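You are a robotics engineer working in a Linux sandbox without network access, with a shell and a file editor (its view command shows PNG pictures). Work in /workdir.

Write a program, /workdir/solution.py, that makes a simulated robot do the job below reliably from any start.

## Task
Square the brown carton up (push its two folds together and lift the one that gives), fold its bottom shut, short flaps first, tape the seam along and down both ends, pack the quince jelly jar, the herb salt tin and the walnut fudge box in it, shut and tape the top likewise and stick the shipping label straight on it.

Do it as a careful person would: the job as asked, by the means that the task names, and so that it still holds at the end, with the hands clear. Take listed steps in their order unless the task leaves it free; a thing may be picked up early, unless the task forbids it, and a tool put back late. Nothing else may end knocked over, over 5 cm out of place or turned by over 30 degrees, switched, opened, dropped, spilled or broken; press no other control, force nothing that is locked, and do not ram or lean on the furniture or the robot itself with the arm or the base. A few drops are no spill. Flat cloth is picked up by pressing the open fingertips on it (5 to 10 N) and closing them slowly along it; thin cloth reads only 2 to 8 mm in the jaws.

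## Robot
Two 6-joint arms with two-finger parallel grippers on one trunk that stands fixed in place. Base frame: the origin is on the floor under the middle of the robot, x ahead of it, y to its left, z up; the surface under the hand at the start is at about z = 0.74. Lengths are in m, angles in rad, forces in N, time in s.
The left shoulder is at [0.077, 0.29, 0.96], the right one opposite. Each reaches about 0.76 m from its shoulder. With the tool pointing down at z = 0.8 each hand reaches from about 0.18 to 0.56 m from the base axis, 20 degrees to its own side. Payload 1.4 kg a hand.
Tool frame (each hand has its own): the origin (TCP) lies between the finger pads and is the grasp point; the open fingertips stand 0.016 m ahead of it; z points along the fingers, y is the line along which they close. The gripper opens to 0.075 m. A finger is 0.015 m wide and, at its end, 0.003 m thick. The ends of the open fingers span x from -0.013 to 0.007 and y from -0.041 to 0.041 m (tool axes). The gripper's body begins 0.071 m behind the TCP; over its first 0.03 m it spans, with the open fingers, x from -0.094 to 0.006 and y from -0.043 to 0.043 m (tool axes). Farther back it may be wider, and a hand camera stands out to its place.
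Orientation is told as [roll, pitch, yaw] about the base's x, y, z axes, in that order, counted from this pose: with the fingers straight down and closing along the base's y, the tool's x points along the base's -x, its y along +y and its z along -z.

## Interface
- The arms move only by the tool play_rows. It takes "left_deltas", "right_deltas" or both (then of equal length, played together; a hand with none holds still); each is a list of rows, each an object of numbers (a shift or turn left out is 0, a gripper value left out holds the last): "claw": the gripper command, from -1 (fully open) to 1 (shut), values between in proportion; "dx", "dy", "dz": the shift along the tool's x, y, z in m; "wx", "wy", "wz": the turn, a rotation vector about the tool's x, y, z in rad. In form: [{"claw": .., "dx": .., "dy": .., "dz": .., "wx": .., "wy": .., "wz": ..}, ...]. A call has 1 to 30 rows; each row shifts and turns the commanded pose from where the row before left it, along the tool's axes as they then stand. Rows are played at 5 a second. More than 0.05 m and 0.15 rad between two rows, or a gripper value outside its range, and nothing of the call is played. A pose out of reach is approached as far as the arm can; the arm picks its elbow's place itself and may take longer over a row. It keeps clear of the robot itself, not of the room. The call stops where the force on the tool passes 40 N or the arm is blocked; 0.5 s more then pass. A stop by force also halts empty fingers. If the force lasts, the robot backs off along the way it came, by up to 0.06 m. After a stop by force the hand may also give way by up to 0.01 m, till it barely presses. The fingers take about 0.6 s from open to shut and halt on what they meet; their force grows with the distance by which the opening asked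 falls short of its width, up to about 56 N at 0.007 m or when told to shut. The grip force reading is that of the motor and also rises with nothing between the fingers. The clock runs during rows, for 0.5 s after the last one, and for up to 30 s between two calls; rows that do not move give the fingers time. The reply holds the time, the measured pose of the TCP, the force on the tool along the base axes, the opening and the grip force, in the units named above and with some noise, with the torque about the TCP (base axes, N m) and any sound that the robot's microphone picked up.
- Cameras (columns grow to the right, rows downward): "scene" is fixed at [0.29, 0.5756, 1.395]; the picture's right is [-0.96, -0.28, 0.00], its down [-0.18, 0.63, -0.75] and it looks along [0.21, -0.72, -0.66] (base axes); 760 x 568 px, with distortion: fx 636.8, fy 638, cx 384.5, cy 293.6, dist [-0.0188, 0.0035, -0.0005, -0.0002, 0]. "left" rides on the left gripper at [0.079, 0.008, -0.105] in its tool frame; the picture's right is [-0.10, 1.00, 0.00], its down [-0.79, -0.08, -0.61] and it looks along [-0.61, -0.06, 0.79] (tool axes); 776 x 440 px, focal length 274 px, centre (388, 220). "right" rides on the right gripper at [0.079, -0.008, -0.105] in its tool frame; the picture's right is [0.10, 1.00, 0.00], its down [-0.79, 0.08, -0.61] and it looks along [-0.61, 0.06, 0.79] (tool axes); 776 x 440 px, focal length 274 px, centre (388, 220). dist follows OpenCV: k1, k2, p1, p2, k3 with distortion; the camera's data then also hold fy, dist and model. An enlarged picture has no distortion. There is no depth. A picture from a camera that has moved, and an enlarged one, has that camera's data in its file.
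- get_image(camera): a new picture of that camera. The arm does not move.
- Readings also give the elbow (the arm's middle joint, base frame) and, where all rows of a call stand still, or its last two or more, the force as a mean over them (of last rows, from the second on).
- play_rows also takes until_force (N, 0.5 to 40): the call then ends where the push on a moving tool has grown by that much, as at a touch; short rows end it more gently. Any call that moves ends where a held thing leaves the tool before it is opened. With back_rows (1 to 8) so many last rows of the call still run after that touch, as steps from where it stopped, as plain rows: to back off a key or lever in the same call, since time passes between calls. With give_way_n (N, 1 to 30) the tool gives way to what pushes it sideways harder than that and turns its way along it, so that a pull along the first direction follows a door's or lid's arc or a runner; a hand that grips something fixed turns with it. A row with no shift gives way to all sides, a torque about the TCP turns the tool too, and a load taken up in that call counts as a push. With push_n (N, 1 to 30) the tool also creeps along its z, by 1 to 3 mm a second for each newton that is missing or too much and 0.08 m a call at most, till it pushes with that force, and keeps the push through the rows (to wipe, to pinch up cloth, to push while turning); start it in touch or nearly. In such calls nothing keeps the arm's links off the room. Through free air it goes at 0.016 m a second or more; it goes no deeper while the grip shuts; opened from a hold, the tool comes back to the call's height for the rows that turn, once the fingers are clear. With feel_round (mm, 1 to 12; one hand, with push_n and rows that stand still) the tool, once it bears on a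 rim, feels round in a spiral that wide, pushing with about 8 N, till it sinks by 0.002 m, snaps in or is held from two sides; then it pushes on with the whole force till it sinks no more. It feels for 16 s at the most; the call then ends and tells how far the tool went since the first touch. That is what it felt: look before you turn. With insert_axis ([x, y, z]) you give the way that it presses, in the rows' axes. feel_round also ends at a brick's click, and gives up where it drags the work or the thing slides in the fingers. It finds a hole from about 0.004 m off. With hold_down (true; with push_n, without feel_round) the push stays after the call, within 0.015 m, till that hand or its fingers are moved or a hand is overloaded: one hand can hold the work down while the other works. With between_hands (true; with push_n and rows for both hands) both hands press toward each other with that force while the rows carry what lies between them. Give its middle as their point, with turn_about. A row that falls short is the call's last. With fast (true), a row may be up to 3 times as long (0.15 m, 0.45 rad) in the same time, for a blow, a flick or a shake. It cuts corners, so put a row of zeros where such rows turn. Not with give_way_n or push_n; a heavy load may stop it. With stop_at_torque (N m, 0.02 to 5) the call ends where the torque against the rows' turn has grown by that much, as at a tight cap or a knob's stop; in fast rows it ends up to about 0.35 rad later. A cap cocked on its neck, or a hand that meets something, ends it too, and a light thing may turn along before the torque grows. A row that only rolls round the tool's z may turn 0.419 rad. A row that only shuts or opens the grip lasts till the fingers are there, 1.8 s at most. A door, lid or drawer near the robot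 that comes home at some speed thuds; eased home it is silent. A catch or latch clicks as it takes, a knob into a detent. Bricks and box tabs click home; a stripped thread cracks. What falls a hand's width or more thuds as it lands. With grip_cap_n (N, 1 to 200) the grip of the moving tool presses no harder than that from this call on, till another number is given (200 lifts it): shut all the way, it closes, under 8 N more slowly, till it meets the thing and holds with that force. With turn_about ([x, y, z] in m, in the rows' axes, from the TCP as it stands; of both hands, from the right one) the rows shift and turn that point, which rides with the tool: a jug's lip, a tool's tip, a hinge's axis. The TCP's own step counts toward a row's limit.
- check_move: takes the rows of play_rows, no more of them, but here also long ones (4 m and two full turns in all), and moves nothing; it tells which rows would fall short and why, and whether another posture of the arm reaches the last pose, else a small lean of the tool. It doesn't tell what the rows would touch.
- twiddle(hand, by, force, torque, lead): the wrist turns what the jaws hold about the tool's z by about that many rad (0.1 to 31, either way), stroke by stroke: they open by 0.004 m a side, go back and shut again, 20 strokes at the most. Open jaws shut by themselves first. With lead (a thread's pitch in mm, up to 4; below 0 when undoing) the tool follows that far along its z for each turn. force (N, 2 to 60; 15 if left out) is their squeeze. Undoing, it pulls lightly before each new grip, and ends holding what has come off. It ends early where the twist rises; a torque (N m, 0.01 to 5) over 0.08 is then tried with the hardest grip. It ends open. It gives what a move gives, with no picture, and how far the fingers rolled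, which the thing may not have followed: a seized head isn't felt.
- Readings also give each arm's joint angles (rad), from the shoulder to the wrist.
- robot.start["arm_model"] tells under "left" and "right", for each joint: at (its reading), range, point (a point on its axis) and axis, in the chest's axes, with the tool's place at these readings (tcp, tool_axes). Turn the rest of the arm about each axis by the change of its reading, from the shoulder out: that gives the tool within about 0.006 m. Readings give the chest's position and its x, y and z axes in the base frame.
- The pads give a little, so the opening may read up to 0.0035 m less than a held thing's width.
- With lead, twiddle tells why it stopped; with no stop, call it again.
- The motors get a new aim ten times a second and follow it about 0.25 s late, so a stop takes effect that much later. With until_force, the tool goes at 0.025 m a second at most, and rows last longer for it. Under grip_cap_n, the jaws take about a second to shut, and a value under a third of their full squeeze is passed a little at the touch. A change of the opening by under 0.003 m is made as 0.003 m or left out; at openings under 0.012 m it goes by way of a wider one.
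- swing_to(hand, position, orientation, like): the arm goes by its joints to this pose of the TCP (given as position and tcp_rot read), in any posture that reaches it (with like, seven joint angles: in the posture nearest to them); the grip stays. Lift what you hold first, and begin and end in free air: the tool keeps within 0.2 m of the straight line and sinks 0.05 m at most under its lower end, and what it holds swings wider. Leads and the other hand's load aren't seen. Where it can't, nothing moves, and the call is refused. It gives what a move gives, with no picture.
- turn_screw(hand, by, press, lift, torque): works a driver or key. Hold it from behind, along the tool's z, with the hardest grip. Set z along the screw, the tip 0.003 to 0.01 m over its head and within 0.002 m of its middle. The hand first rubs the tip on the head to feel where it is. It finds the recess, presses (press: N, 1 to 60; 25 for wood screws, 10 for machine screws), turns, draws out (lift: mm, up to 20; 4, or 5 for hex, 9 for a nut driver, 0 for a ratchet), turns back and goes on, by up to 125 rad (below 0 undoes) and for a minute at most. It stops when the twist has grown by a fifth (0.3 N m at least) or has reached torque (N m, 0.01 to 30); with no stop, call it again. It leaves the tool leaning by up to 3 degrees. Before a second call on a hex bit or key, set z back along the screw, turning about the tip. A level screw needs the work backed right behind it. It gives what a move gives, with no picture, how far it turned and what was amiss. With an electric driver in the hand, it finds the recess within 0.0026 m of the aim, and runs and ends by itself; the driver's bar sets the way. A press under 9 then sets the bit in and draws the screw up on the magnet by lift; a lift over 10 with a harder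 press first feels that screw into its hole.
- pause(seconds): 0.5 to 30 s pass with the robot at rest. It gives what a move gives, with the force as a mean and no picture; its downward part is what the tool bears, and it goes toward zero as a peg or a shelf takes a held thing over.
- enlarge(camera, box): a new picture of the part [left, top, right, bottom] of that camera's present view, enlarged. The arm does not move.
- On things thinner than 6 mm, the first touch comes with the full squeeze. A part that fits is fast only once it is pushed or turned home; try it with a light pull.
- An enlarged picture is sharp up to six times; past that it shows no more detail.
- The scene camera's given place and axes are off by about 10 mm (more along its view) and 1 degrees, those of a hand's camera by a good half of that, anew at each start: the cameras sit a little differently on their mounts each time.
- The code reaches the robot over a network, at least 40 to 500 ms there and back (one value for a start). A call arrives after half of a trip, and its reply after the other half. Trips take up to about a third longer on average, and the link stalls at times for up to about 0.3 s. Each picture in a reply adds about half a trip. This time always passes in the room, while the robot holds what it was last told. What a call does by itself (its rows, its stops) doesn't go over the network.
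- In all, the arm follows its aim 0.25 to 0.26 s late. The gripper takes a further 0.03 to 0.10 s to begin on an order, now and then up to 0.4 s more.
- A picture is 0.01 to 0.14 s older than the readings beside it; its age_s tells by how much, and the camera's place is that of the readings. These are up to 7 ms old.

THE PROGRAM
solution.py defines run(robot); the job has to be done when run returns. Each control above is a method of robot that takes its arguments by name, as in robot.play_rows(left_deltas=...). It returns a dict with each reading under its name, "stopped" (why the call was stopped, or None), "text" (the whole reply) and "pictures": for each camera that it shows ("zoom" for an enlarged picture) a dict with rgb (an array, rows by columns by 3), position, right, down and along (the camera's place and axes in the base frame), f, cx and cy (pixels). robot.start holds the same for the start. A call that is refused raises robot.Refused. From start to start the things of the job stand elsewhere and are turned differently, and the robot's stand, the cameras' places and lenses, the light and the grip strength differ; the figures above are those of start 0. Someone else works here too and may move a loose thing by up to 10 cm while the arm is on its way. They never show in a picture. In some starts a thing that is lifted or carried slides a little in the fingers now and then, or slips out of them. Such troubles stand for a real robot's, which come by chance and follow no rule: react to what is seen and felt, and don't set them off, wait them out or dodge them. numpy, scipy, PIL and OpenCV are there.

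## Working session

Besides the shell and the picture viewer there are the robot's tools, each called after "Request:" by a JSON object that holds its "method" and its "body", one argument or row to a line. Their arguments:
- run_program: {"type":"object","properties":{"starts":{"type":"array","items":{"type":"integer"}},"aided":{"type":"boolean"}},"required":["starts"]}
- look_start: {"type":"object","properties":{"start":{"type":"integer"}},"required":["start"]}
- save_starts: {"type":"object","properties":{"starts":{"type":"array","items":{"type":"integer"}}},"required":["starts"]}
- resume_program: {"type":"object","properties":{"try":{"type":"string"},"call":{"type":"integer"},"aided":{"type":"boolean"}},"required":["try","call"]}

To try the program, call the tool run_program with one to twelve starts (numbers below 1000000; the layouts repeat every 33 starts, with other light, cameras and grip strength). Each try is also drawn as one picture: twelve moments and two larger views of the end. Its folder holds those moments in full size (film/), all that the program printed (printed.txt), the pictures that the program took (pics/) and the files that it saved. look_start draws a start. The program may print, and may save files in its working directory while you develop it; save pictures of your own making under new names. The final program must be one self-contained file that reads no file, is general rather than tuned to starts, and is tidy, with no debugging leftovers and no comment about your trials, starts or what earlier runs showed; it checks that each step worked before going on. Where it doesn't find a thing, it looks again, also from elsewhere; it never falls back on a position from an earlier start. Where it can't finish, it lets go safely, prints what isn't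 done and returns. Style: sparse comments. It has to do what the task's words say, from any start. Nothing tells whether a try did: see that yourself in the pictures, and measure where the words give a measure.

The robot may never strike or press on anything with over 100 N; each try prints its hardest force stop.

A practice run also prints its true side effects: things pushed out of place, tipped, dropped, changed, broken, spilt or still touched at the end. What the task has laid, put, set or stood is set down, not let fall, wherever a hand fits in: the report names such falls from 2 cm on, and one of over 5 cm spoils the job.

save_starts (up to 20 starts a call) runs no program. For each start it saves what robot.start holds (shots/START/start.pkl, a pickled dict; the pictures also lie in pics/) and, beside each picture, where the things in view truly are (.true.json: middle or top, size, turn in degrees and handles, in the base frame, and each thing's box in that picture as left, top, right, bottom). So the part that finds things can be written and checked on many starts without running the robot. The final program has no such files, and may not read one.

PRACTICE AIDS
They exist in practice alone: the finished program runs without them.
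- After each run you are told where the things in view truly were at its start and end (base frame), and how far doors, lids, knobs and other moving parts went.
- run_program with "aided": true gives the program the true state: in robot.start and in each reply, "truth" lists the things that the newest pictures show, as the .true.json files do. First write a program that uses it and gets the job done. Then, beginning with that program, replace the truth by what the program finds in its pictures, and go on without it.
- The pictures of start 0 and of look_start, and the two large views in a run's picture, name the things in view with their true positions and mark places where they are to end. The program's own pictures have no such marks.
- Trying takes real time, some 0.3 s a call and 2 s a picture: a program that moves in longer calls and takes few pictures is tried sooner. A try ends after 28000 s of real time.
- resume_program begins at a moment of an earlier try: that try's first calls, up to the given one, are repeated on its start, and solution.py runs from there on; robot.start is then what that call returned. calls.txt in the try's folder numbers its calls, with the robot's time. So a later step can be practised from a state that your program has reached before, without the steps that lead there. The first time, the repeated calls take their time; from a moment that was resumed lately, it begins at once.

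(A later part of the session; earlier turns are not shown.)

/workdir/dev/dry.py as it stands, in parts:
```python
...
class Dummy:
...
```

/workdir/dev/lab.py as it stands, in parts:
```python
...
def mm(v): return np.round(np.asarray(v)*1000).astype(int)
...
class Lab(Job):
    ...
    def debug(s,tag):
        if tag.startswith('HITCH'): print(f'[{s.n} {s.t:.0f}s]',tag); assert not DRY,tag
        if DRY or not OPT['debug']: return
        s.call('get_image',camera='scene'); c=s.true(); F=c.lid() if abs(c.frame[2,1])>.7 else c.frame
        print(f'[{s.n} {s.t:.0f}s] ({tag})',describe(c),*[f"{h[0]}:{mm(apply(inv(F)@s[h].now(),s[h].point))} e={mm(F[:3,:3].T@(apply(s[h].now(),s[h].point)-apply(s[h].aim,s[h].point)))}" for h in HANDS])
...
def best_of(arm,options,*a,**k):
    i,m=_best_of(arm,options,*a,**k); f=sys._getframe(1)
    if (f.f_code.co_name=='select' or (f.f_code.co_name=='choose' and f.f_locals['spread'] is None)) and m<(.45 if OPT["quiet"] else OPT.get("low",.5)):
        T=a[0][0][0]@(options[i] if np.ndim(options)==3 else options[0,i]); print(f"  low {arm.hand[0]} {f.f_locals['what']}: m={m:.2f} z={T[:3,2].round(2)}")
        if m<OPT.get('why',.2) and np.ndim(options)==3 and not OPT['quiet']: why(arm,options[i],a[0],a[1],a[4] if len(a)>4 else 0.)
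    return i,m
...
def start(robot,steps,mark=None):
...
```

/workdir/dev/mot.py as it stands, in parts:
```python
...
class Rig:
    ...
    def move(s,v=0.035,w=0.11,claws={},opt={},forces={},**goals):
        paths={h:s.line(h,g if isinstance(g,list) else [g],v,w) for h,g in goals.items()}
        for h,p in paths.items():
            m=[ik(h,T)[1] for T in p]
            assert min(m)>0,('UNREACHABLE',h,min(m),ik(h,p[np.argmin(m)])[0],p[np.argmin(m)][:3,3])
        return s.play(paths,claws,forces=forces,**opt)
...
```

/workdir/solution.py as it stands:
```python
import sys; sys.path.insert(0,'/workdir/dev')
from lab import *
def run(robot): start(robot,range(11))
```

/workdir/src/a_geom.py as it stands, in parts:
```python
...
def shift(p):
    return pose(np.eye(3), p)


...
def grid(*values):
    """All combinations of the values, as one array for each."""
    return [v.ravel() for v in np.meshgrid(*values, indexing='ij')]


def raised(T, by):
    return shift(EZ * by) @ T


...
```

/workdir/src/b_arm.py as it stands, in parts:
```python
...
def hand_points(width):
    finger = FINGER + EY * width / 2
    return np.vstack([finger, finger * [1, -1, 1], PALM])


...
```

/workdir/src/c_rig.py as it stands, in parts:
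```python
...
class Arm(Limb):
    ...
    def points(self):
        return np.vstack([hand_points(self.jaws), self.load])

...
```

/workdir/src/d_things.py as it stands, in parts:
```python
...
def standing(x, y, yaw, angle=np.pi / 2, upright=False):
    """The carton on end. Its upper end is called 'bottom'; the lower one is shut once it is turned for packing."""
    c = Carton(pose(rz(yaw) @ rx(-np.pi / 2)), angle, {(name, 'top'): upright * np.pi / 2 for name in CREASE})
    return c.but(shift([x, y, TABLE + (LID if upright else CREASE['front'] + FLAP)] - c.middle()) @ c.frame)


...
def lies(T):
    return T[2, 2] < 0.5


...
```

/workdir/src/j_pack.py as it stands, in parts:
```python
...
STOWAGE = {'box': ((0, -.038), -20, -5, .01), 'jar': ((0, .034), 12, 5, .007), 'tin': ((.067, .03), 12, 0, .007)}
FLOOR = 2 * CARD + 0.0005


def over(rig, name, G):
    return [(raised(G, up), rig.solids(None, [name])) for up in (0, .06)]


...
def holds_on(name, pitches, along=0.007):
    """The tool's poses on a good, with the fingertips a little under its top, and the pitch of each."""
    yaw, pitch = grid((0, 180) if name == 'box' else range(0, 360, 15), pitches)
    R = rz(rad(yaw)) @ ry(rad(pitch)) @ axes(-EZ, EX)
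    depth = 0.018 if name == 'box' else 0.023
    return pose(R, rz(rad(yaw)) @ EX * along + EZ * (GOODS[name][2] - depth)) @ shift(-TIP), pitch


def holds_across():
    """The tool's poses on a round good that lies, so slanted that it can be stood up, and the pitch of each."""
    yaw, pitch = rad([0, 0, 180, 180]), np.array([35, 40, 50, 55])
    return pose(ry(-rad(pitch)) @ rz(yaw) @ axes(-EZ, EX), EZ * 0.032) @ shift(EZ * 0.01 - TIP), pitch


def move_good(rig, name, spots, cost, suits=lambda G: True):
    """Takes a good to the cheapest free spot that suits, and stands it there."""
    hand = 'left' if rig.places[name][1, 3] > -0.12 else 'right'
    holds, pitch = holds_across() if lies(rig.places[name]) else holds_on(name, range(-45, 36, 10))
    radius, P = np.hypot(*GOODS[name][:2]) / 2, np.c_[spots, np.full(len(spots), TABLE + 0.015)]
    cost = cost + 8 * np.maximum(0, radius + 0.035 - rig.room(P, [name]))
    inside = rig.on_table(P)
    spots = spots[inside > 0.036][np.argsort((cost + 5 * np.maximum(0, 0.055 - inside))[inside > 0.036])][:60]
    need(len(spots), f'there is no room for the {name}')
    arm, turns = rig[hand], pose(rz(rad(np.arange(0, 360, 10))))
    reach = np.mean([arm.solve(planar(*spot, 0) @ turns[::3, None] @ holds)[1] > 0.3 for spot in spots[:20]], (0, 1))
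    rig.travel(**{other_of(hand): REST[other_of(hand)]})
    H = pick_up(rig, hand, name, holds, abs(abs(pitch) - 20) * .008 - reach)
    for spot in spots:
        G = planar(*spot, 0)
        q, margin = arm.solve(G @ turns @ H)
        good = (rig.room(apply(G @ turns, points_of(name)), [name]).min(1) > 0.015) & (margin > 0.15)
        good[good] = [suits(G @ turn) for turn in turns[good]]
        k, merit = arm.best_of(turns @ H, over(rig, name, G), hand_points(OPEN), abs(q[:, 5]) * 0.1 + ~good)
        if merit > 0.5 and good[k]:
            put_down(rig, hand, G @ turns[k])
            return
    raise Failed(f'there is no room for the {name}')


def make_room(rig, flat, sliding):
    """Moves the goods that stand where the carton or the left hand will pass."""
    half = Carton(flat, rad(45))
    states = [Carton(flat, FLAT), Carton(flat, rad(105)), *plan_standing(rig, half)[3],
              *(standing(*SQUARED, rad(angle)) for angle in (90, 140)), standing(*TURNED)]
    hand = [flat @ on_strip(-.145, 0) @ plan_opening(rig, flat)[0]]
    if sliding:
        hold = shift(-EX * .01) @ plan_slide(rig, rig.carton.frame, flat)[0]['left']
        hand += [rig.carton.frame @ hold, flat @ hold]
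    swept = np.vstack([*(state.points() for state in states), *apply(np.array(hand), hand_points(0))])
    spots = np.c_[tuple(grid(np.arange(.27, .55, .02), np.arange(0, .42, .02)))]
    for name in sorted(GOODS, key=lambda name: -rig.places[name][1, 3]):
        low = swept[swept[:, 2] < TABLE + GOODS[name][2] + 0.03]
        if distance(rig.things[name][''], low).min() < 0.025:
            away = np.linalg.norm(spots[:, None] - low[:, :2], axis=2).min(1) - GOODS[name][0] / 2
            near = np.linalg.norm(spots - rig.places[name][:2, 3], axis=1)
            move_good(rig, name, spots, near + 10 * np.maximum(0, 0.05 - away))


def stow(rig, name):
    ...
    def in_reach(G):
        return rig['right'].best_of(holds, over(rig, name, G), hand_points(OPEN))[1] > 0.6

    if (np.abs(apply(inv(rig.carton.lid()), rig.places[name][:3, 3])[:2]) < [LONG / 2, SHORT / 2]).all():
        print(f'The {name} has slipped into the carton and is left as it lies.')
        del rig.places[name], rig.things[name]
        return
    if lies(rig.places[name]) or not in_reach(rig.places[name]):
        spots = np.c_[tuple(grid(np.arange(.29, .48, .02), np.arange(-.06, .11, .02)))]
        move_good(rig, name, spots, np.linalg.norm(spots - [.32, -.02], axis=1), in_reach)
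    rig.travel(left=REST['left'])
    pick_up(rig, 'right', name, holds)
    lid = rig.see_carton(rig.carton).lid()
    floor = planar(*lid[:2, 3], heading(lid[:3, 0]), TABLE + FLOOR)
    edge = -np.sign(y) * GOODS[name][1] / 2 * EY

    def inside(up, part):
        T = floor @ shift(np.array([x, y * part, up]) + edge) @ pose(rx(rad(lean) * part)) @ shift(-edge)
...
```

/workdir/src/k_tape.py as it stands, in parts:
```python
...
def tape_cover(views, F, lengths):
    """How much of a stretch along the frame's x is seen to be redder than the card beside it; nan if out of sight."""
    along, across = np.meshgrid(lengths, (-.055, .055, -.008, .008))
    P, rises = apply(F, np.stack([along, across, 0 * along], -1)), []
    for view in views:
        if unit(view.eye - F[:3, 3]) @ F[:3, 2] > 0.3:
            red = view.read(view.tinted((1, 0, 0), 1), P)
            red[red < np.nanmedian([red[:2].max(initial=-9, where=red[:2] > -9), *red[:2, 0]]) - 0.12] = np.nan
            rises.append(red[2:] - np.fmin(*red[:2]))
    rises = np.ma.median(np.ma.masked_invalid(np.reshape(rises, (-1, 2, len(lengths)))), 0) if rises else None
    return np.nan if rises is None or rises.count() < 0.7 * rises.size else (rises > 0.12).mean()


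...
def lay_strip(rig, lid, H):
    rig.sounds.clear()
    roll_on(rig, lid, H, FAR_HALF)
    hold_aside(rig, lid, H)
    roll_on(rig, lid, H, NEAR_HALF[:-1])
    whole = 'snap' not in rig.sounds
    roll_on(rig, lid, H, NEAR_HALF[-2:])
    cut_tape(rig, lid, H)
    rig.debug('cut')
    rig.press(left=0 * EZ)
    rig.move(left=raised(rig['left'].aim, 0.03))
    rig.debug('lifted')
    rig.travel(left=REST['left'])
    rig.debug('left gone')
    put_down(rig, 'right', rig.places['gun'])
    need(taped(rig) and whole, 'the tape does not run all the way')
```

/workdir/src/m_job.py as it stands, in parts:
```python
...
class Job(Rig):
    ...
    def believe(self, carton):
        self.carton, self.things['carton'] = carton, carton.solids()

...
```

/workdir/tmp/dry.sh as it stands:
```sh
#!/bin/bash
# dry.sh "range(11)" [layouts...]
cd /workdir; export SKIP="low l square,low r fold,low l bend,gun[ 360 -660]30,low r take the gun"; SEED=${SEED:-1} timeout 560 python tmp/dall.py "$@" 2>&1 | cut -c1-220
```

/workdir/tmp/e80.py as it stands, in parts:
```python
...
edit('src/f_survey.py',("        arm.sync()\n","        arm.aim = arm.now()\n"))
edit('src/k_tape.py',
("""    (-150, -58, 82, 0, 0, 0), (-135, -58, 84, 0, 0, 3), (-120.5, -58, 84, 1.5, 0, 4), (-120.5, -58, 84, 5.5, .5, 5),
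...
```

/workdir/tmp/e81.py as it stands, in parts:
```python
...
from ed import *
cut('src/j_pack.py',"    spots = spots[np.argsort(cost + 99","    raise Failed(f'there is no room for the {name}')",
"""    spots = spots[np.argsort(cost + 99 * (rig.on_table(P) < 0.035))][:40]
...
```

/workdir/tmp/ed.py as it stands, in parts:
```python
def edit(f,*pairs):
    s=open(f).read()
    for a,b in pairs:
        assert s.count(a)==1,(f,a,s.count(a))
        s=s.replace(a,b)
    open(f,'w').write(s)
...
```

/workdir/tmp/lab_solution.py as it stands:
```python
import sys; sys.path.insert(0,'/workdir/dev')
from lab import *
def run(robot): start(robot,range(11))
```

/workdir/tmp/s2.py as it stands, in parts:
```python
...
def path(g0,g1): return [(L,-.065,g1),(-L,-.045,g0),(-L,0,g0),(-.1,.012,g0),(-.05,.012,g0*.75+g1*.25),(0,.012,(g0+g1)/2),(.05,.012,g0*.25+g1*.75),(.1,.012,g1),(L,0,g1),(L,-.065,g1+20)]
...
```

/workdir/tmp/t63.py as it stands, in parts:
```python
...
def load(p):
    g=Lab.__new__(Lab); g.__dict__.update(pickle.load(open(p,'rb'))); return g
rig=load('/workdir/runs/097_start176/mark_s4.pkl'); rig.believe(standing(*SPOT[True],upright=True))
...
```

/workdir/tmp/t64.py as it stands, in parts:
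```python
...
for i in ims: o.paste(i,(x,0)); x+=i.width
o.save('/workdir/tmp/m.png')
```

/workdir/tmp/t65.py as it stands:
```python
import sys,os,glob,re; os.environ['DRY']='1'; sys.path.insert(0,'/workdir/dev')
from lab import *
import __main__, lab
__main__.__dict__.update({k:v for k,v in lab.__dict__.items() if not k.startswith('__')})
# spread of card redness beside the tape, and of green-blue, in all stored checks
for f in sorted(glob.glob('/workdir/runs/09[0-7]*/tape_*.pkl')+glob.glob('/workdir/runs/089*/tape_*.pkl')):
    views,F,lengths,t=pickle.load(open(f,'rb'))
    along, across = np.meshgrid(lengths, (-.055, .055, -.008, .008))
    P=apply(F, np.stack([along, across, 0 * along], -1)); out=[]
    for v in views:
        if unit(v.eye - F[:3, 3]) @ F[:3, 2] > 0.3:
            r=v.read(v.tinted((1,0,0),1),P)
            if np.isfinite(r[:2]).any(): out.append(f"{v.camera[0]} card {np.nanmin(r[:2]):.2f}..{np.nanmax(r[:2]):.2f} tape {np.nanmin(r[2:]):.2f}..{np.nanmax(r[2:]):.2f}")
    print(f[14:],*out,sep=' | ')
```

```bash
cd /workdir; python tmp/t65.py 2>&1 | cut -c1-200 | awk 'NR%3==0' | head -70
```

```text
089_start101/tape_340_6_-5.pkl | r card 0.25..0.27 tape 0.49..0.53
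089_start108/tape_317_6_-5.pkl | r card 0.27..0.32 tape 0.53..0.58
089_start108/tape_586_6_-5.pkl | r card 0.29..0.32 tape 0.55..0.57
089_start109/tape_371_6_-5.pkl | r card 0.24..0.27 tape 0.43..0.47
089_start109/tape_642_6_-5.pkl | r card 0.25..0.27 tape 0.46..0.54
089_start112/tape_364_6_-5.pkl | r card 0.25..0.31 tape 0.54..0.57
089_start112/tape_716_6_-5.pkl | r card 0.31..0.35 tape 0.57..0.63
089_start113/tape_287_6_-5.pkl | r card 0.36..0.38 tape 0.63..0.65
089_start113/tape_568_6_-5.pkl | r card 0.36..0.39 tape 0.64..0.67
089_start114/tape_512_6_-5.pkl | r card 0.29..0.32 tape 0.53..0.57
089_start114/tape_791_6_-5.pkl | r card 0.30..0.33 tape 0.57..0.59
089_start115/tape_428_6_-5.pkl | r card 0.23..0.26 tape 0.51..0.53
089_start115/tape_691_6_-5.pkl | r card 0.23..0.29 tape 0.52..0.56
089_start116/tape_296_6_-5.pkl | r card 0.27..0.29 tape 0.53..0.55
089_start116/tape_554_6_-5.pkl | r card 0.25..0.28 tape 0.54..0.57
089_start118/tape_270_6_-5.pkl | r card 0.35..0.37 tape 0.62..0.66
089_start118/tape_520_6_-5.pkl | r card 0.34..0.38 tape 0.65..0.67
089_start119/tape_363_6_-5.pkl | r card 0.34..0.37 tape 0.59..0.63
089_start119/tape_621_6_-5.pkl | r card 0.35..0.37 tape 0.63..0.66
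097_start167/tape_322_6_-5.pkl | r card 0.29..0.35 tape 0.57..0.62
097_start167/tape_579_6_-5.pkl | r card 0.28..0.34 tape 0.60..0.64
097_start168/tape_284_6_-5.pkl | r card 0.29..0.32 tape 0.53..0.58
097_start168/tape_551_6_-5.pkl | r card 0.29..0.31 tape 0.57..0.60
097_start169/tape_365_6_-5.pkl | r card 0.27..0.31 tape 0.54..0.57
097_start170/tape_288_6_-5.pkl | r card 0.29..0.32 tape 0.57..0.59
097_start170/tape_550_6_-5.pkl | r card 0.29..0.34 tape 0.60..0.63
097_start175/tape_316_6_-5.pkl | r card 0.31..0.36 tape 0.53..0.58
097_start176/tape_396_6_-15.pkl | l card 0.26..0.28 tape 0.54..0.56
097_start179/tape_298_6_-15.pkl | l card 0.28..0.30 tape 0.56..0.59
097_start179/tape_595_6_-15.pkl | l card 0.27..0.30 tape 0.56..0.59
097_start181/tape_403_21_-100.pkl | s card 0.26..0.52 tape 0.27..0.42 | l card 0.12..0.40 tape 0.13..0.38 | r card 0.06..0.31 tape 0.10..0.34
097_start182/tape_309_6_-5.pkl | r card 0.27..0.30 tape 0.53..0.56
097_start182/tape_596_6_-5.pkl | r card 0.25..0.28 tape 0.54..0.56
097_start183/tape_385_6_-5.pkl | r card 0.30..0.31 tape 0.49..0.55
097_start183/tape_637_6_-5.pkl | r card 0.29..0.31 tape 0.57..0.59
097_start185/tape_318_6_-5.pkl | r card 0.27..0.32 tape 0.54..0.57
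097_start185/tape_588_6_-5.pkl | r card 0.27..0.33 tape 0.59..0.61
097_start187/tape_369_6_-5.pkl | r card 0.24..0.31 tape 0.56..0.57
097_start187/tape_640_6_-5.pkl | r card 0.22..0.24 tape 0.52..0.53
```

```bash
cd /workdir; cat tmp/ed.py; python - <<'E'
import sys; sys.path.insert(0,'/workdir/tmp')
from ed import *
edit('src/k_tape.py',
("""            red[red < np.nanmedian([red[:2].max(initial=-9, where=red[:2] > -9), *red[:2, 0]]) - 0.12] = np.nan
""","""            red[red < 0.12] = np.nan  # grey: glare, or an arm
"""),
("""    rig.move(left=raised(rig['left'].aim, 0.03))
    rig.debug('lifted')""","""    rig.move(left=raised(rig['left'].aim, 0.02) @ shift(-EZ * 0.02), jaws={'left': 0.012}, step=0.012)
    rig.debug('lifted')"""))
E
cat > tmp/t69.py <<'E'
import sys,os,glob,re; os.environ['DRY']='1'; sys.path.insert(0,'/workdir/dev')
from lab import *
import __main__, lab
__main__.__dict__.update({k:v for k,v in lab.__dict__.items() if not k.startswith('__')})
out={}
for f in sorted(glob.glob('/workdir/runs/09[0-7]*/tape_*.pkl')+glob.glob('/workdir/runs/089*/tape_*.pkl')):
    views,F,lengths,t=pickle.load(open(f,'rb'))
    out.setdefault(f.split('/')[3],[]).append('%s:%.2f'%(f.split('/')[4][5:8],tape_cover(views,F,lengths)))
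for k,v in out.items(): print(k,*v)
E
python tmp/t69.py; grep -h "  tape " runs/097_start176/log.txt; python tmp/t63.py; sed -i 's/mark_s5/mark_s4/' tmp/t62.py; python tmp/t62.py
```

```text
def edit(f,*pairs):
    s=open(f).read()
    for a,b in pairs:
        assert s.count(a)==1,(f,a,s.count(a))
        s=s.replace(a,b)
    open(f,'w').write(s)
def cut(f,a,b,new):
    """replace from the start of a up to the start of b (b=None: end)"""
    s=open(f).read(); assert s.count(a)==1,(f,a,s.count(a)); i=s.index(a); j=len(s) if b is None else s.index(b,i+1)
    open(f,'w').write(s[:i]+new+s[j:])
089_start101 337:1.00 340:1.00 340:1.00
089_start108 314:1.00 317:1.00 317:1.00 581:1.00 586:1.00 586:1.00
089_start109 368:1.00 371:1.00 371:1.00 639:0.95 642:1.00 642:1.00
089_start112 361:1.00 364:1.00 364:1.00 713:1.00 716:1.00 716:1.00
089_start113 284:1.00 287:1.00 287:1.00 565:1.00 568:1.00 568:1.00
089_start114 509:1.00 512:1.00 512:1.00 786:1.00 791:1.00 791:1.00
089_start115 425:1.00 428:1.00 428:1.00 688:1.00 691:1.00 691:1.00
089_start116 293:1.00 296:1.00 296:1.00 549:1.00 554:1.00 554:1.00
089_start118 267:1.00 270:1.00 270:1.00 517:1.00 520:1.00 520:1.00
089_start119 360:1.00 363:1.00 363:1.00 618:1.00 621:1.00 621:1.00
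097_start167 319:1.00 322:1.00 322:1.00 574:1.00 579:1.00 579:1.00
097_start168 281:1.00 284:1.00 284:1.00 546:1.00 551:1.00 551:1.00
097_start169 362:1.00 365:1.00 365:1.00
097_start170 285:1.00 288:1.00 288:1.00 547:1.00 550:1.00 550:1.00
097_start175 313:1.00 316:1.00 316:1.00
097_start176 305:1.00 391:1.00 396:1.00 396:1.00
097_start179 295:1.00 298:1.00 298:1.00 592:1.00 595:1.00 595:1.00
097_start181 309:0.00 403:0.00
097_start182 306:1.00 309:1.00 309:1.00 591:1.00 596:1.00 596:1.00
097_start183 382:1.00 385:1.00 385:1.00 632:0.95 637:1.00 637:1.00
097_start185 315:1.00 318:1.00 318:1.00 585:1.00 588:1.00 588:1.00
097_start187 366:1.00 369:1.00 369:1.00 635:1.00 640:1.00 640:1.00
  tape sl 0.7857142857142857
  tape sl 0.9285714285714286
  tape slr 1.0
  tape slr 1.0
{'gun': array([ 287, -636]), 'box': array([268, 139]), 'jar': array([385, 122]), 'tin': array([415, 209]), 'label': array([536, 136])}
left [np.float64(-6.08), np.float64(-4.69), np.float64(-2.7), np.float64(-1.28), np.float64(-0.78), np.float64(0.16), np.float64(0.1), np.float64(-0.36), np.float64(-0.84), np.float64(-1.77), np.float64(-1.39), np.float64(-1.38), np.float64(-1.1), np.float64(-0.11), np.float64(-0.31), np.float64(-1.68), np.float64(-3.44), np.float64(-3.07)]
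right [np.float64(-1.42), np.float64(-1.3), np.float64(-1.27), np.float64(-1.31), np.float64(-1.4), np.float64(-1.54), np.float64(-1.72), np.float64(-1.92), np.float64(-2.29), np.float64(-4.96), np.float64(-3.98), np.float64(-3.0), np.float64(-1.93), np.float64(-0.8), np.float64(-0.31), np.float64(-1.68), np.float64(-3.44), np.float64(-3.07)]
[-45 -35 -25 -15  -5   5  15  25  35 -45 -35 -25 -15  -5   5  15  25  35] [ 0.039  1.216 -0.564  1.998  1.338 -2.259]
0.269 0.144
   now    100/ 42 100/  0 100/  0 100/ 16 100/100 100/100 100/100 100/100 100/100 100/100 100/ 68 100/ 62
   along  100/ 35 100/  0 100/ 38 100/ 57 100/100 100/100 100/100 100/100 100/100 100/100 100/ 73 100/ 87
   lean   100/ 88 100/ 61 100/ 82 100/ 88 100/100 100/100 100/100 100/100 100/100 100/100 100/ 88 100/ 88
0.25 0.1
   now    100/ 21 100/  0 100/  0 100/ 13 100/100 100/100 100/100 100/100 100/100 100/100 100/100 100/ 78
   along  100/ 48 100/ 14 100/ 43 100/ 72 100/100 100/100 100/100 100/100 100/100 100/100 100/100 100/ 92
   lean   100/ 87 100/ 87 100/ 88 100/ 88 100/100 100/100 100/100 100/100 100/100 100/100 100/100 100/ 92
0.25 0.2
   now    100/  0 100/  0 100/  0 100/  0 100/ 12 100/100 100/100 100/100 100/100 100/ 85 100/  0 100/  0
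   along  100/  0 100/  0 100/  0 100/  0 100/ 65 100/100 100/100 100/100 100/100 100/100 100/  0 100/  0
   lean   100/ 45 100/  0 100/  0 100/  0 100/ 82 100/100 100/100 100/100 100/100 100/100 100/ 87 100/ 52
0.25 0.0
   now    100/100 100/ 84 100/ 62 100/ 72 100/100 100/100 100/100 100/100 100/100  92/100 100/100 100/100
   along  100/100 100/100 100/100 100/100 100/100 100/100 100/100 100/100 100/100 100/100 100/100 100/100
   lean   100/100 100/100 100/100 100/100 100/100 100/100 100/100 100/100 100/100 100/100 100/100 100/100
0.23 0.1
   now    100/ 43 100/  0 100/  0 100/  0 100/ 29 100/ 30  32/ 37  63/  0 100/ 15 100/100 100/100 100/ 71
   along  100/ 61 100/ 28 100/  0 100/  0 100/ 73 100/ 85  37/ 37  94/ 66 100/100 100/100 100/100 100/ 80
   lean   100/ 80 100/ 87 100/ 66 100/ 87 100/ 88 100/ 88  88/ 88  94/ 81 100/100 100/100 100/100 100/ 80
0.27 0.05
   now    100/100 100/100 100/ 85 100/ 99 100/100 100/100 100/100 100/100 100/100 100/100 100/100 100/100
   along  100/100 100/100 100/100 100/100 100/100 100/100 100/100 100/100 100/100 100/100 100/100 100/100
   lean   100/100 100/100 100/100 100/100 100/100 100/100 100/100 100/100 100/100 100/100 100/100 100/100
0.28 0.3
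   now    100/  0 100/  0 100/  0 100/  0 100/  0 100/  0 100/  0 100/  0 100/  0 100/  0 100/  0 100/  0
   along  100/  0 100/  0 100/  0 100/  0 100/ 92 100/100 100/100 100/ 56 100/  0 100/  0 100/  0 100/  0
   lean   100/  0 100/  0 100/  0 100/ 33 100/ 92 100/100 100/100 100/ 68 100/ 48 100/  0 100/  0 100/  0
[(np.float64(0.269), np.float64(0.14), 29), (np.float64(0.278), np.float64(0.2), 121), (np.float64(0.293), np.float64(0.05), 30), (np.float64(0.298), np.float64(0.1), 1), (np.float64(0.309), np.float64(0.15), 83), (np.float64(0.317), np.float64(0.09), 64), (np.float64(0.318), np.float64(0.1), 107), (np.float64(0.319), np.float64(0.13), 90), (np.float64(0.323), np.float64(0.12), 139), (np.float64(0.325), np.float64(-0.05), 148), (np.float64(0.325), np.float64(0.1), 109), (np.float64(0.327), np.float64(0.23), 136), (np.float64(0.327), np.float64(0.25), 59), (np.float64(0.331), np.float64(0.2), 101)]
```

```bash
cd /workdir; python - <<'E'
import sys; sys.path.insert(0,'/workdir/tmp')
from ed import *
edit('src/j_pack.py',
("""FLOOR = 2 * CARD + 0.0005
""","""FLOOR = 2 * CARD + 0.0005
SPARE = np.c_[tuple(grid(np.arange(.27, .55, .02), np.arange(0, .42, .02)))]
"""),
('''def move_good(rig, name, spots, cost, suits=lambda G: True):
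    """Takes a good to the cheapest free spot that suits, and stands it there."""
    hand = 'left' if rig.places[name][1, 3] > -0.12 else 'right'
    holds, pitch = holds_across() if lies(rig.places[name]) else holds_on(name, range(-45, 36, 10))
''','''def ways_to_move(rig, name):
    """The hand that moves a good about, its holds on it and their pitches."""
    G = rig.places[name]
    return 'left' if G[1, 3] > -0.12 else 'right', *(holds_across() if lies(G) else holds_on(name, range(-45, 36, 10)))


def move_good(rig, name, spots, cost, suits=lambda G: True):
    """Takes a good to the cheapest free spot that suits, and stands it there."""
    hand, holds, pitch = ways_to_move(rig, name)
'''),
("""    spots = np.c_[tuple(grid(np.arange(.27, .55, .02), np.arange(0, .42, .02)))]
    for name in sorted""","""    for name in sorted"""),
("""            away = np.linalg.norm(spots[:, None] - low[:, :2], axis=2).min(1) - GOODS[name][0] / 2
            near = np.linalg.norm(spots - rig.places[name][:2, 3], axis=1)
            move_good(rig, name, spots, near + 10 * np.maximum(0, 0.05 - away))
""","""            move_away(rig, name, low, 0.05 + GOODS[name][0] / 2)


def unblock(rig, name):
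    \"\"\"Moves the neighbours that leave the hand no good way to take a good.\"\"\"
    G, (hand, holds, _) = rig.places[name], ways_to_move(rig, name)
    gaps = {other: gap(rig.places[other], G)[0] for other in GOODS if other != name and other in rig.places}
    for other in sorted(gaps, key=gaps.get):
        if gaps[other] < 0.17 and rig[hand].best_of(holds, over(rig, name, G), hand_points(OPEN))[1] < 0.45:
            move_away(rig, other, G[None, :3, 3], 0.19)
"""),
('''def make_room(rig, flat, sliding):''','''def move_away(rig, name, points, room):
    away = np.linalg.norm(SPARE[:, None] - points[:, :2], axis=2).min(1)
    near = np.linalg.norm(SPARE - rig.places[name][:2, 3], axis=1)
    move_good(rig, name, SPARE, near + 10 * np.maximum(0, room - away))


def make_room(rig, flat, sliding):'''),
("""        spots = np.c_[tuple(grid(np.arange(.29, .48, .02), np.arange(-.06, .11, .02)))]
""","""        unblock(rig, name)
        spots = np.c_[tuple(grid(np.arange(.29, .48, .02), np.arange(-.06, .11, .02)))]
"""))
E
cat > tmp/t72.py <<'E'
import sys,os; os.environ['DRY']='1'; sys.path.insert(0,'/workdir/dev')
from dry import Dummy
from lab import *
import __main__, lab
__main__.__dict__.update({k:v for k,v in lab.__dict__.items() if not k.startswith('__')})
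o=lab.put_down
def pd(g,h,G):
    print('put',h,g[h].held[0],mm(G[:2,3])); return o(g,h,G)
lab.put_down=pd
start(Dummy(176%33),[lambda g:g.believe(standing(*SPOT[True],upright=True)),6],'097_start176/mark_s4')
E
time python tmp/t72.py 2>&1 | cut -c1-200
```

```text
put left jar [430  40]
put left box [310 -20]
put left jar [310 -20]
put left tin [310 -20]
real	0m3.951s
user	0m4.078s
sys	0m0.052s
```

```bash
cd /workdir; cp -r src tmp/src_bak14; cp tmp/lab_solution.py solution.py; tmp/dry.sh "range(11)" 0 4 10 11 16 2 5 17
```

```text
0 (22s,757s): off [ 2 -2] [0 3]; gun[ 360 -660]10; box[390   0]; jar[410 -20]; tin[410 -20]; CLOSE sweep 276 {'l:sheet ': 1}
4 (27s,810s): off [0 0] [0 2]; gun[ 380 -700]10; jar[550 100]; box[370 180]; slide[-13   1]-10; box[370 -20]; jar[370 -20]; tin[370 -20]
10 (25s,747s): off [ 0 -2] [4 0]; gun[ 380 -660]30; jar[330 220]; slide[62 -3]-10; jar[310 -20]; tin[310 -20]
11 (28s,815s): off [-3  0] [-4  1]; gun[ 360 -660]10; jar[330 260]; slide[36 35]-10; low r turn the carton over: m=0.40; jar[350 320]; box[310 -20]; jar[310 -20]; tin[310 -20]
16 (22s,738s): off [-7  0] [ 4 -2]; gun[ 360 -660]40; box[350 -40]; jar[370 -20]; tin[370 -20]; CLOSE sweep 276 {'l:sheet ': 1}
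2 (24s,746s): off [-4 -1] [-1 -1]; box[330 100]; jar[310 -20]; tin[310 -20]
5 (28s,769s): off [0 0] [4 0]; gun[ 400 -660]10; slide[23  7]-20; CLOSE turn_over 358 {'l:box ': 2, 'l:jar ': 2}; box[410   0]; jar[430   0]; tin[430   0]
17 (27s,791s): off [6 0] [0 0]; gun[ 380 -660]10; jar[550 220]; slide[ 0 30]0; box[370 -20]; jar[370 -20]; tin[370 -20]
```

Request:
{"method": "run_program", "body": {
  "starts": [169,175,176,181,200,201,204,205,207,211,212,217],
  "aided": true
}}

```text
start 169: the program ran to its end; ended at 577 s after 348 calls; force stops 0; side effects: none; picture: runs/098_start169/film.png
truly, at the start (base frame, m): brown carton middle [0.491, -0.227, 0.742], turned -78.0 degrees; quince jelly jar middle [0.43, -0.026, 0.777], turned -83.0 degrees; brown carton inside top [0.445, -0.237, 0.816], turned -78.0 degrees; herb salt tin middle [0.452, 0.089, 0.77], turned -75.0 degrees; walnut fudge box middle [0.325, -0.05, 0.758], turned 148.0 degrees; shipping label middle [0.554, -0.035, 0.815], turned -88.0 degrees; brown carton left bottom flap middle [0.4, -0.213, 0.748], turned to 0.0 degrees (shut 90.0, open 0.0); brown carton front bottom flap middle [0.403, -0.246, 0.742], turned to 0.0 degrees (shut 90.0, open 0.0); brown carton back bottom flap middle [0.433, -0.387, 0.751], turned to 0.0 degrees (shut 90.0, open 0.0); brown carton left wall middle [0.484, -0.195, 0.748], turned to 2.0 degrees (shut 90.0, open 0.0); brown carton right bottom flap middle [0.444, -0.418, 0.744], turned to -0.0 degrees (shut 90.0, open 0.0); brown carton back wall middle [0.521, -0.369, 0.751], turned to 178.0 degrees (shut 90.0, open 0.0); brown carton right wall middle [0.528, -0.401, 0.744], turned to 2.0 degrees (shut 90.0, open 0.0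); brown carton left top flap middle [0.569, -0.177, 0.748], turned to 0.0 degrees (shut 90.0, open 0.0); brown carton front top flap middle [0.579, -0.208, 0.742], turned to 0.0 degrees (shut 90.0, open 0.0); label stand middle [0.584, -0.034, 0.777], turned -88.0 degrees
truly, at the end (base frame, m): brown carton middle [0.491, -0.125, 0.866], turned 135.0 degrees; quince jelly jar middle [0.35, 0.082, 0.777], turned -73.0 degrees; brown carton inside top [0.438, -0.178, 0.914], turned 135.0 degrees; herb salt tin middle [0.452, 0.089, 0.77], turned -75.0 degrees; walnut fudge box middle [0.385, 0.203, 0.758], turned 160.0 degrees; shipping label middle [0.554, -0.035, 0.815], turned -88.0 degrees; brown carton back bottom flap middle [0.404, -0.207, 0.942], turned to 53.1 degrees (shut 90.0, open 0.0); brown carton right bottom flap middle [0.387, -0.128, 0.917], turned to 88.1 degrees (shut 90.0, open 0.0); brown carton back wall middle [0.384, -0.228, 0.866], turned to 91.4 degrees (shut 90.0, open 0.0); brown carton front bottom flap middle [0.47, -0.146, 0.942], turned to 53.1 degrees (shut 90.0, open 0.0); brown carton right wall middle [0.361, -0.101, 0.866], turned to 88.6 degrees (shut 90.0, open 0.0); brown carton left bottom flap middle [0.487, -0.225, 0.917], turned to 88.1 degrees (shut 90.0, open 0.0); brown carton back top flap middle [0.384, -0.228, 0.776], turned to 1.0 degrees (shut 90.0, open 0.0); brown carton left wall middle [0.513, -0.252, 0.866], turned to 88.6 degrees (shut 90.0, open 0.0); brown carton right top flap middle [0.362, -0.102, 0.78], turned to 0.6 degrees (shut 90.0, open 0.0); brown carton left top flap middle [0.512, -0.251, 0.78], turned to 1.2 degrees (shut 90.0, open 0.0)
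truly, parts that move: brown carton left bottom flap turns from 90 (shut) to 0 (open) degrees: 0 at the start, 0 to 139.5 on the way, 88.1 at the end; brown carton front bottom flap turns from 90 (shut) to 0 (open) degrees: 0 at the start, -16.1 to 90.3 on the way, 53.1 at the end; brown carton back bottom flap turns from 90 (shut) to 0 (open) degrees: 0 at the start, -19.4 to 90.3 on the way, 53.1 at the end; brown carton left wall turns from 90 (shut) to 0 (open) degrees: 2 at the start, 2 to 135 on the way, 88.6 at the end; brown carton right bottom flap turns from 90 (shut) to 0 (open) degrees: -0 at the start, -0 to 142.3 on the way, 88.1 at the end; brown carton back wall turns from 90 (shut) to 0 (open) degrees: 178 at the start, 45 to 178 on the way, 91.4 at the end; brown carton right wall turns from 90 (shut) to 0 (open) degrees: 2 at the start, 2 to 135 on the way, 88.6 at the end; brown carton left top flap turns from 90 (shut) to 0 (open) degrees: 0 at the start, -1 to 1.2 on the way, 1.2 at the end

start 175: the program ran to its end; ended at 1029 s after 647 calls; force stops 0; side effects: none; picture: runs/098_start175/film.png
truly, at the start (base frame, m): brown carton middle [0.39, -0.141, 0.742], turned -98.0 degrees; quince jelly jar middle [0.41, 0.042, 0.777], turned -102.0 degrees; brown carton inside top [0.343, -0.134, 0.816], turned -98.0 degrees; herb salt tin middle [0.431, 0.174, 0.77], turned -73.0 degrees; walnut fudge box middle [0.298, 0.104, 0.758], turned -179.0 degrees; shipping label middle [0.543, 0.11, 0.815], turned -110.0 degrees; brown carton front bottom flap middle [0.301, -0.129, 0.742], turned to 0.0 degrees (shut 90.0, open 0.0); brown carton left bottom flap middle [0.309, -0.097, 0.748], turned to 0.0 degrees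 (shut 90.0, open 0.0); brown carton back bottom flap middle [0.281, -0.272, 0.751], turned to 0.0 degrees (shut 90.0, open 0.0); brown carton left wall middle [0.394, -0.108, 0.748], turned to 2.0 degrees (shut 90.0, open 0.0); brown carton right bottom flap middle [0.28, -0.305, 0.744], turned to -0.0 degrees (shut 90.0, open 0.0); brown carton back wall middle [0.37, -0.284, 0.751], turned to 178.0 degrees (shut 90.0, open 0.0); brown carton right wall middle [0.366, -0.317, 0.744], turned to 2.0 degrees (shut 90.0, open 0.0); brown carton left top flap middle [0.48, -0.12, 0.748], turned to 0.0 degrees (shut 90.0, open 0.0); brown carton front top flap middle [0.479, -0.153, 0.742], turned to 0.0 degrees (shut 90.0, open 0.0); brown carton back top flap middle [0.459, -0.297, 0.751], turned to 0.0 degrees (shut 90.0, open 0.0)
truly, at the end (base frame, m): brown carton middle [0.429, -0.256, 0.795], turned 132.0 degrees; shipping label middle [0.508, -0.179, 0.85], turned -139.0 degrees; brown carton front top flap middle [0.456, -0.231, 0.848], turned to 90.2 degrees (shut 90.0, open 0.0); brown carton right top flap middle [0.436, -0.152, 0.844], turned to 90.0 degrees (shut 90.0, open 0.0); brown carton right wall middle [0.411, -0.125, 0.795], turned to 87.7 degrees (shut 90.0, open 0.0); brown carton back top flap middle [0.508, -0.177, 0.848], turned to 90.3 degrees (shut 90.0, open 0.0); brown carton left top flap middle [0.528, -0.257, 0.844], turned to 90.0 degrees (shut 90.0, open 0.0); brown carton front bottom flap middle [0.456, -0.231, 0.742], turned to 90.0 degrees (shut 90.0, open 0.0); red tape gun middle [0.383, -0.466, 0.769], turned 1.0 degrees; brown carton back wall middle [0.536, -0.152, 0.795], turned to 92.3 degrees (shut 90.0, open 0.0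); brown carton left wall middle [0.554, -0.283, 0.795], turned to 87.7 degrees (shut 90.0, open 0.0)
truly, parts that move: brown carton front bottom flap turns from 90 (shut) to 0 (open) degrees: 0 at the start, -20.1 to 90.3 on the way, 90 at the end; brown carton left bottom flap turns from 90 (shut) to 0 (open) degrees: 0 at the start, -0.2 to 146.6 on the way, 89.7 at the end; brown carton back bottom flap turns from 90 (shut) to 0 (open) degrees: 0 at the start, -15.2 to 90.4 on the way, 90 at the end; brown carton left wall turns from 90 (shut) to 0 (open) degrees: 2 at the start, 2 to 135 on the way, 87.7 at the end; brown carton right bottom flap turns from 90 (shut) to 0 (open) degrees: -0 at the start, -0 to 144.3 on the way, 89.7 at the end; brown carton back wall turns from 90 (shut) to 0 (open) degrees: 178 at the start, 45 to 178 on the way, 92.3 at the end; brown carton right wall turns from 90 (shut) to 0 (open) degrees: 2 at the start, 2 to 135 on the way, 87.7 at the end; brown carton left top flap turns from 90 (shut) to 0 (open) degrees: 0 at the start, -1.5 to 146.7 on the way, 90 at the end

start 176: the program ran to its end; ended at 1102 s after 665 calls; force stops 0; side effects: none; picture: runs/098_start176/film.png
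truly, at the start (base frame, m): brown carton middle [0.408, -0.154, 0.742], turned -63.0 degrees; quince jelly jar middle [0.406, 0.098, 0.777], turned -67.0 degrees; brown carton inside top [0.366, -0.175, 0.816], turned -63.0 degrees; herb salt tin middle [0.418, 0.211, 0.77], turned -56.0 degrees; walnut fudge box middle [0.269, 0.144, 0.758], turned -151.0 degrees; shipping label middle [0.539, 0.139, 0.815], turned -92.0 degrees; brown carton left bottom flap middle [0.316, -0.164, 0.748], turned to 0.0 degrees (shut 90.0, open 0.0); brown carton left wall middle [0.393, -0.125, 0.748], turned to 2.0 degrees (shut 90.0, open 0.0); brown carton front bottom flap middle [0.327, -0.195, 0.742], turned to 0.0 degrees (shut 90.0, open 0.0); brown carton left top flap middle [0.47, -0.086, 0.748], turned to 0.0 degrees (shut 90.0, open 0.0); brown carton front top flap middle [0.488, -0.113, 0.742], turned to 0.0 degrees (shut 90.0, open 0.0); brown carton back bottom flap middle [0.393, -0.324, 0.751], turned to 0.0 degrees (shut 90.0, open 0.0); brown carton back wall middle [0.473, -0.283, 0.751], turned to 178.0 degrees (shut 90.0, open 0.0); label stand middle [0.568, 0.138, 0.777], turned -92.0 degrees; brown carton right bottom flap middle [0.411, -0.351, 0.744], turned to -0.0 degrees (shut 90.0, open 0.0); brown carton back top flap middle [0.553, -0.243, 0.751], turned to 0.0 degrees (shut 90.0, open 0.0)
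truly, at the end (base frame, m): brown carton middle [0.423, -0.253, 0.795], turned 132.0 degrees; shipping label middle [0.503, -0.182, 0.85], turned -140.0 degrees; brown carton front top flap middle [0.45, -0.228, 0.848], turned to 90.2 degrees (shut 90.0, open 0.0); brown carton right top flap middle [0.431, -0.149, 0.844], turned to 90.0 degrees (shut 90.0, open 0.0); brown carton right wall middle [0.405, -0.122, 0.795], turned to 88.6 degrees (shut 90.0, open 0.0); brown carton back top flap middle [0.504, -0.176, 0.848], turned to 90.3 degrees (shut 90.0, open 0.0); brown carton left top flap middle [0.523, -0.254, 0.844], turned to 90.0 degrees (shut 90.0, open 0.0); brown carton front bottom flap middle [0.45, -0.228, 0.742], turned to 90.0 degrees (shut 90.0, open 0.0); brown carton left wall middle [0.549, -0.281, 0.795], turned to 88.6 degrees (shut 90.0, open 0.0); brown carton back wall middle [0.531, -0.151, 0.795], turned to 91.4 degrees (shut 90.0, open 0.0)
truly, parts that move: brown carton left bottom flap turns from 90 (shut) to 0 (open) degrees: 0 at the start, 0 to 142.7 on the way, 89.7 at the end; brown carton left wall turns from 90 (shut) to 0 (open) degrees: 2 at the start, 2 to 135 on the way, 88.6 at the end; brown carton front bottom flap turns from 90 (shut) to 0 (open) degrees: 0 at the start, -13.9 to 90 on the way, 90 at the end; brown carton left top flap turns from 90 (shut) to 0 (open) degrees: 0 at the start, -1 to 147.1 on the way, 90 at the end; brown carton front top flap turns from 90 (shut) to 0 (open) degrees: 0 at the start, -1.7 to 90.3 on the way, 90.2 at the end; brown carton back bottom flap turns from 90 (shut) to 0 (open) degrees: 0 at the start, -19.9 to 90.3 on the way, 90 at the end; brown carton back wall turns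 from 90 (shut) to 0 (open) degrees: 178 at the start, 45 to 178 on the way, 91.4 at the end; brown carton right bottom flap turns from 90 (shut) to 0 (open) degrees: -0 at the start, -0.1 to 147.4 on the way, 89.7 at the end

start 181: the program ran to its end; ended at 1491 s after 873 calls; force stops 0; side effects: none; picture: runs/098_start181/film.png
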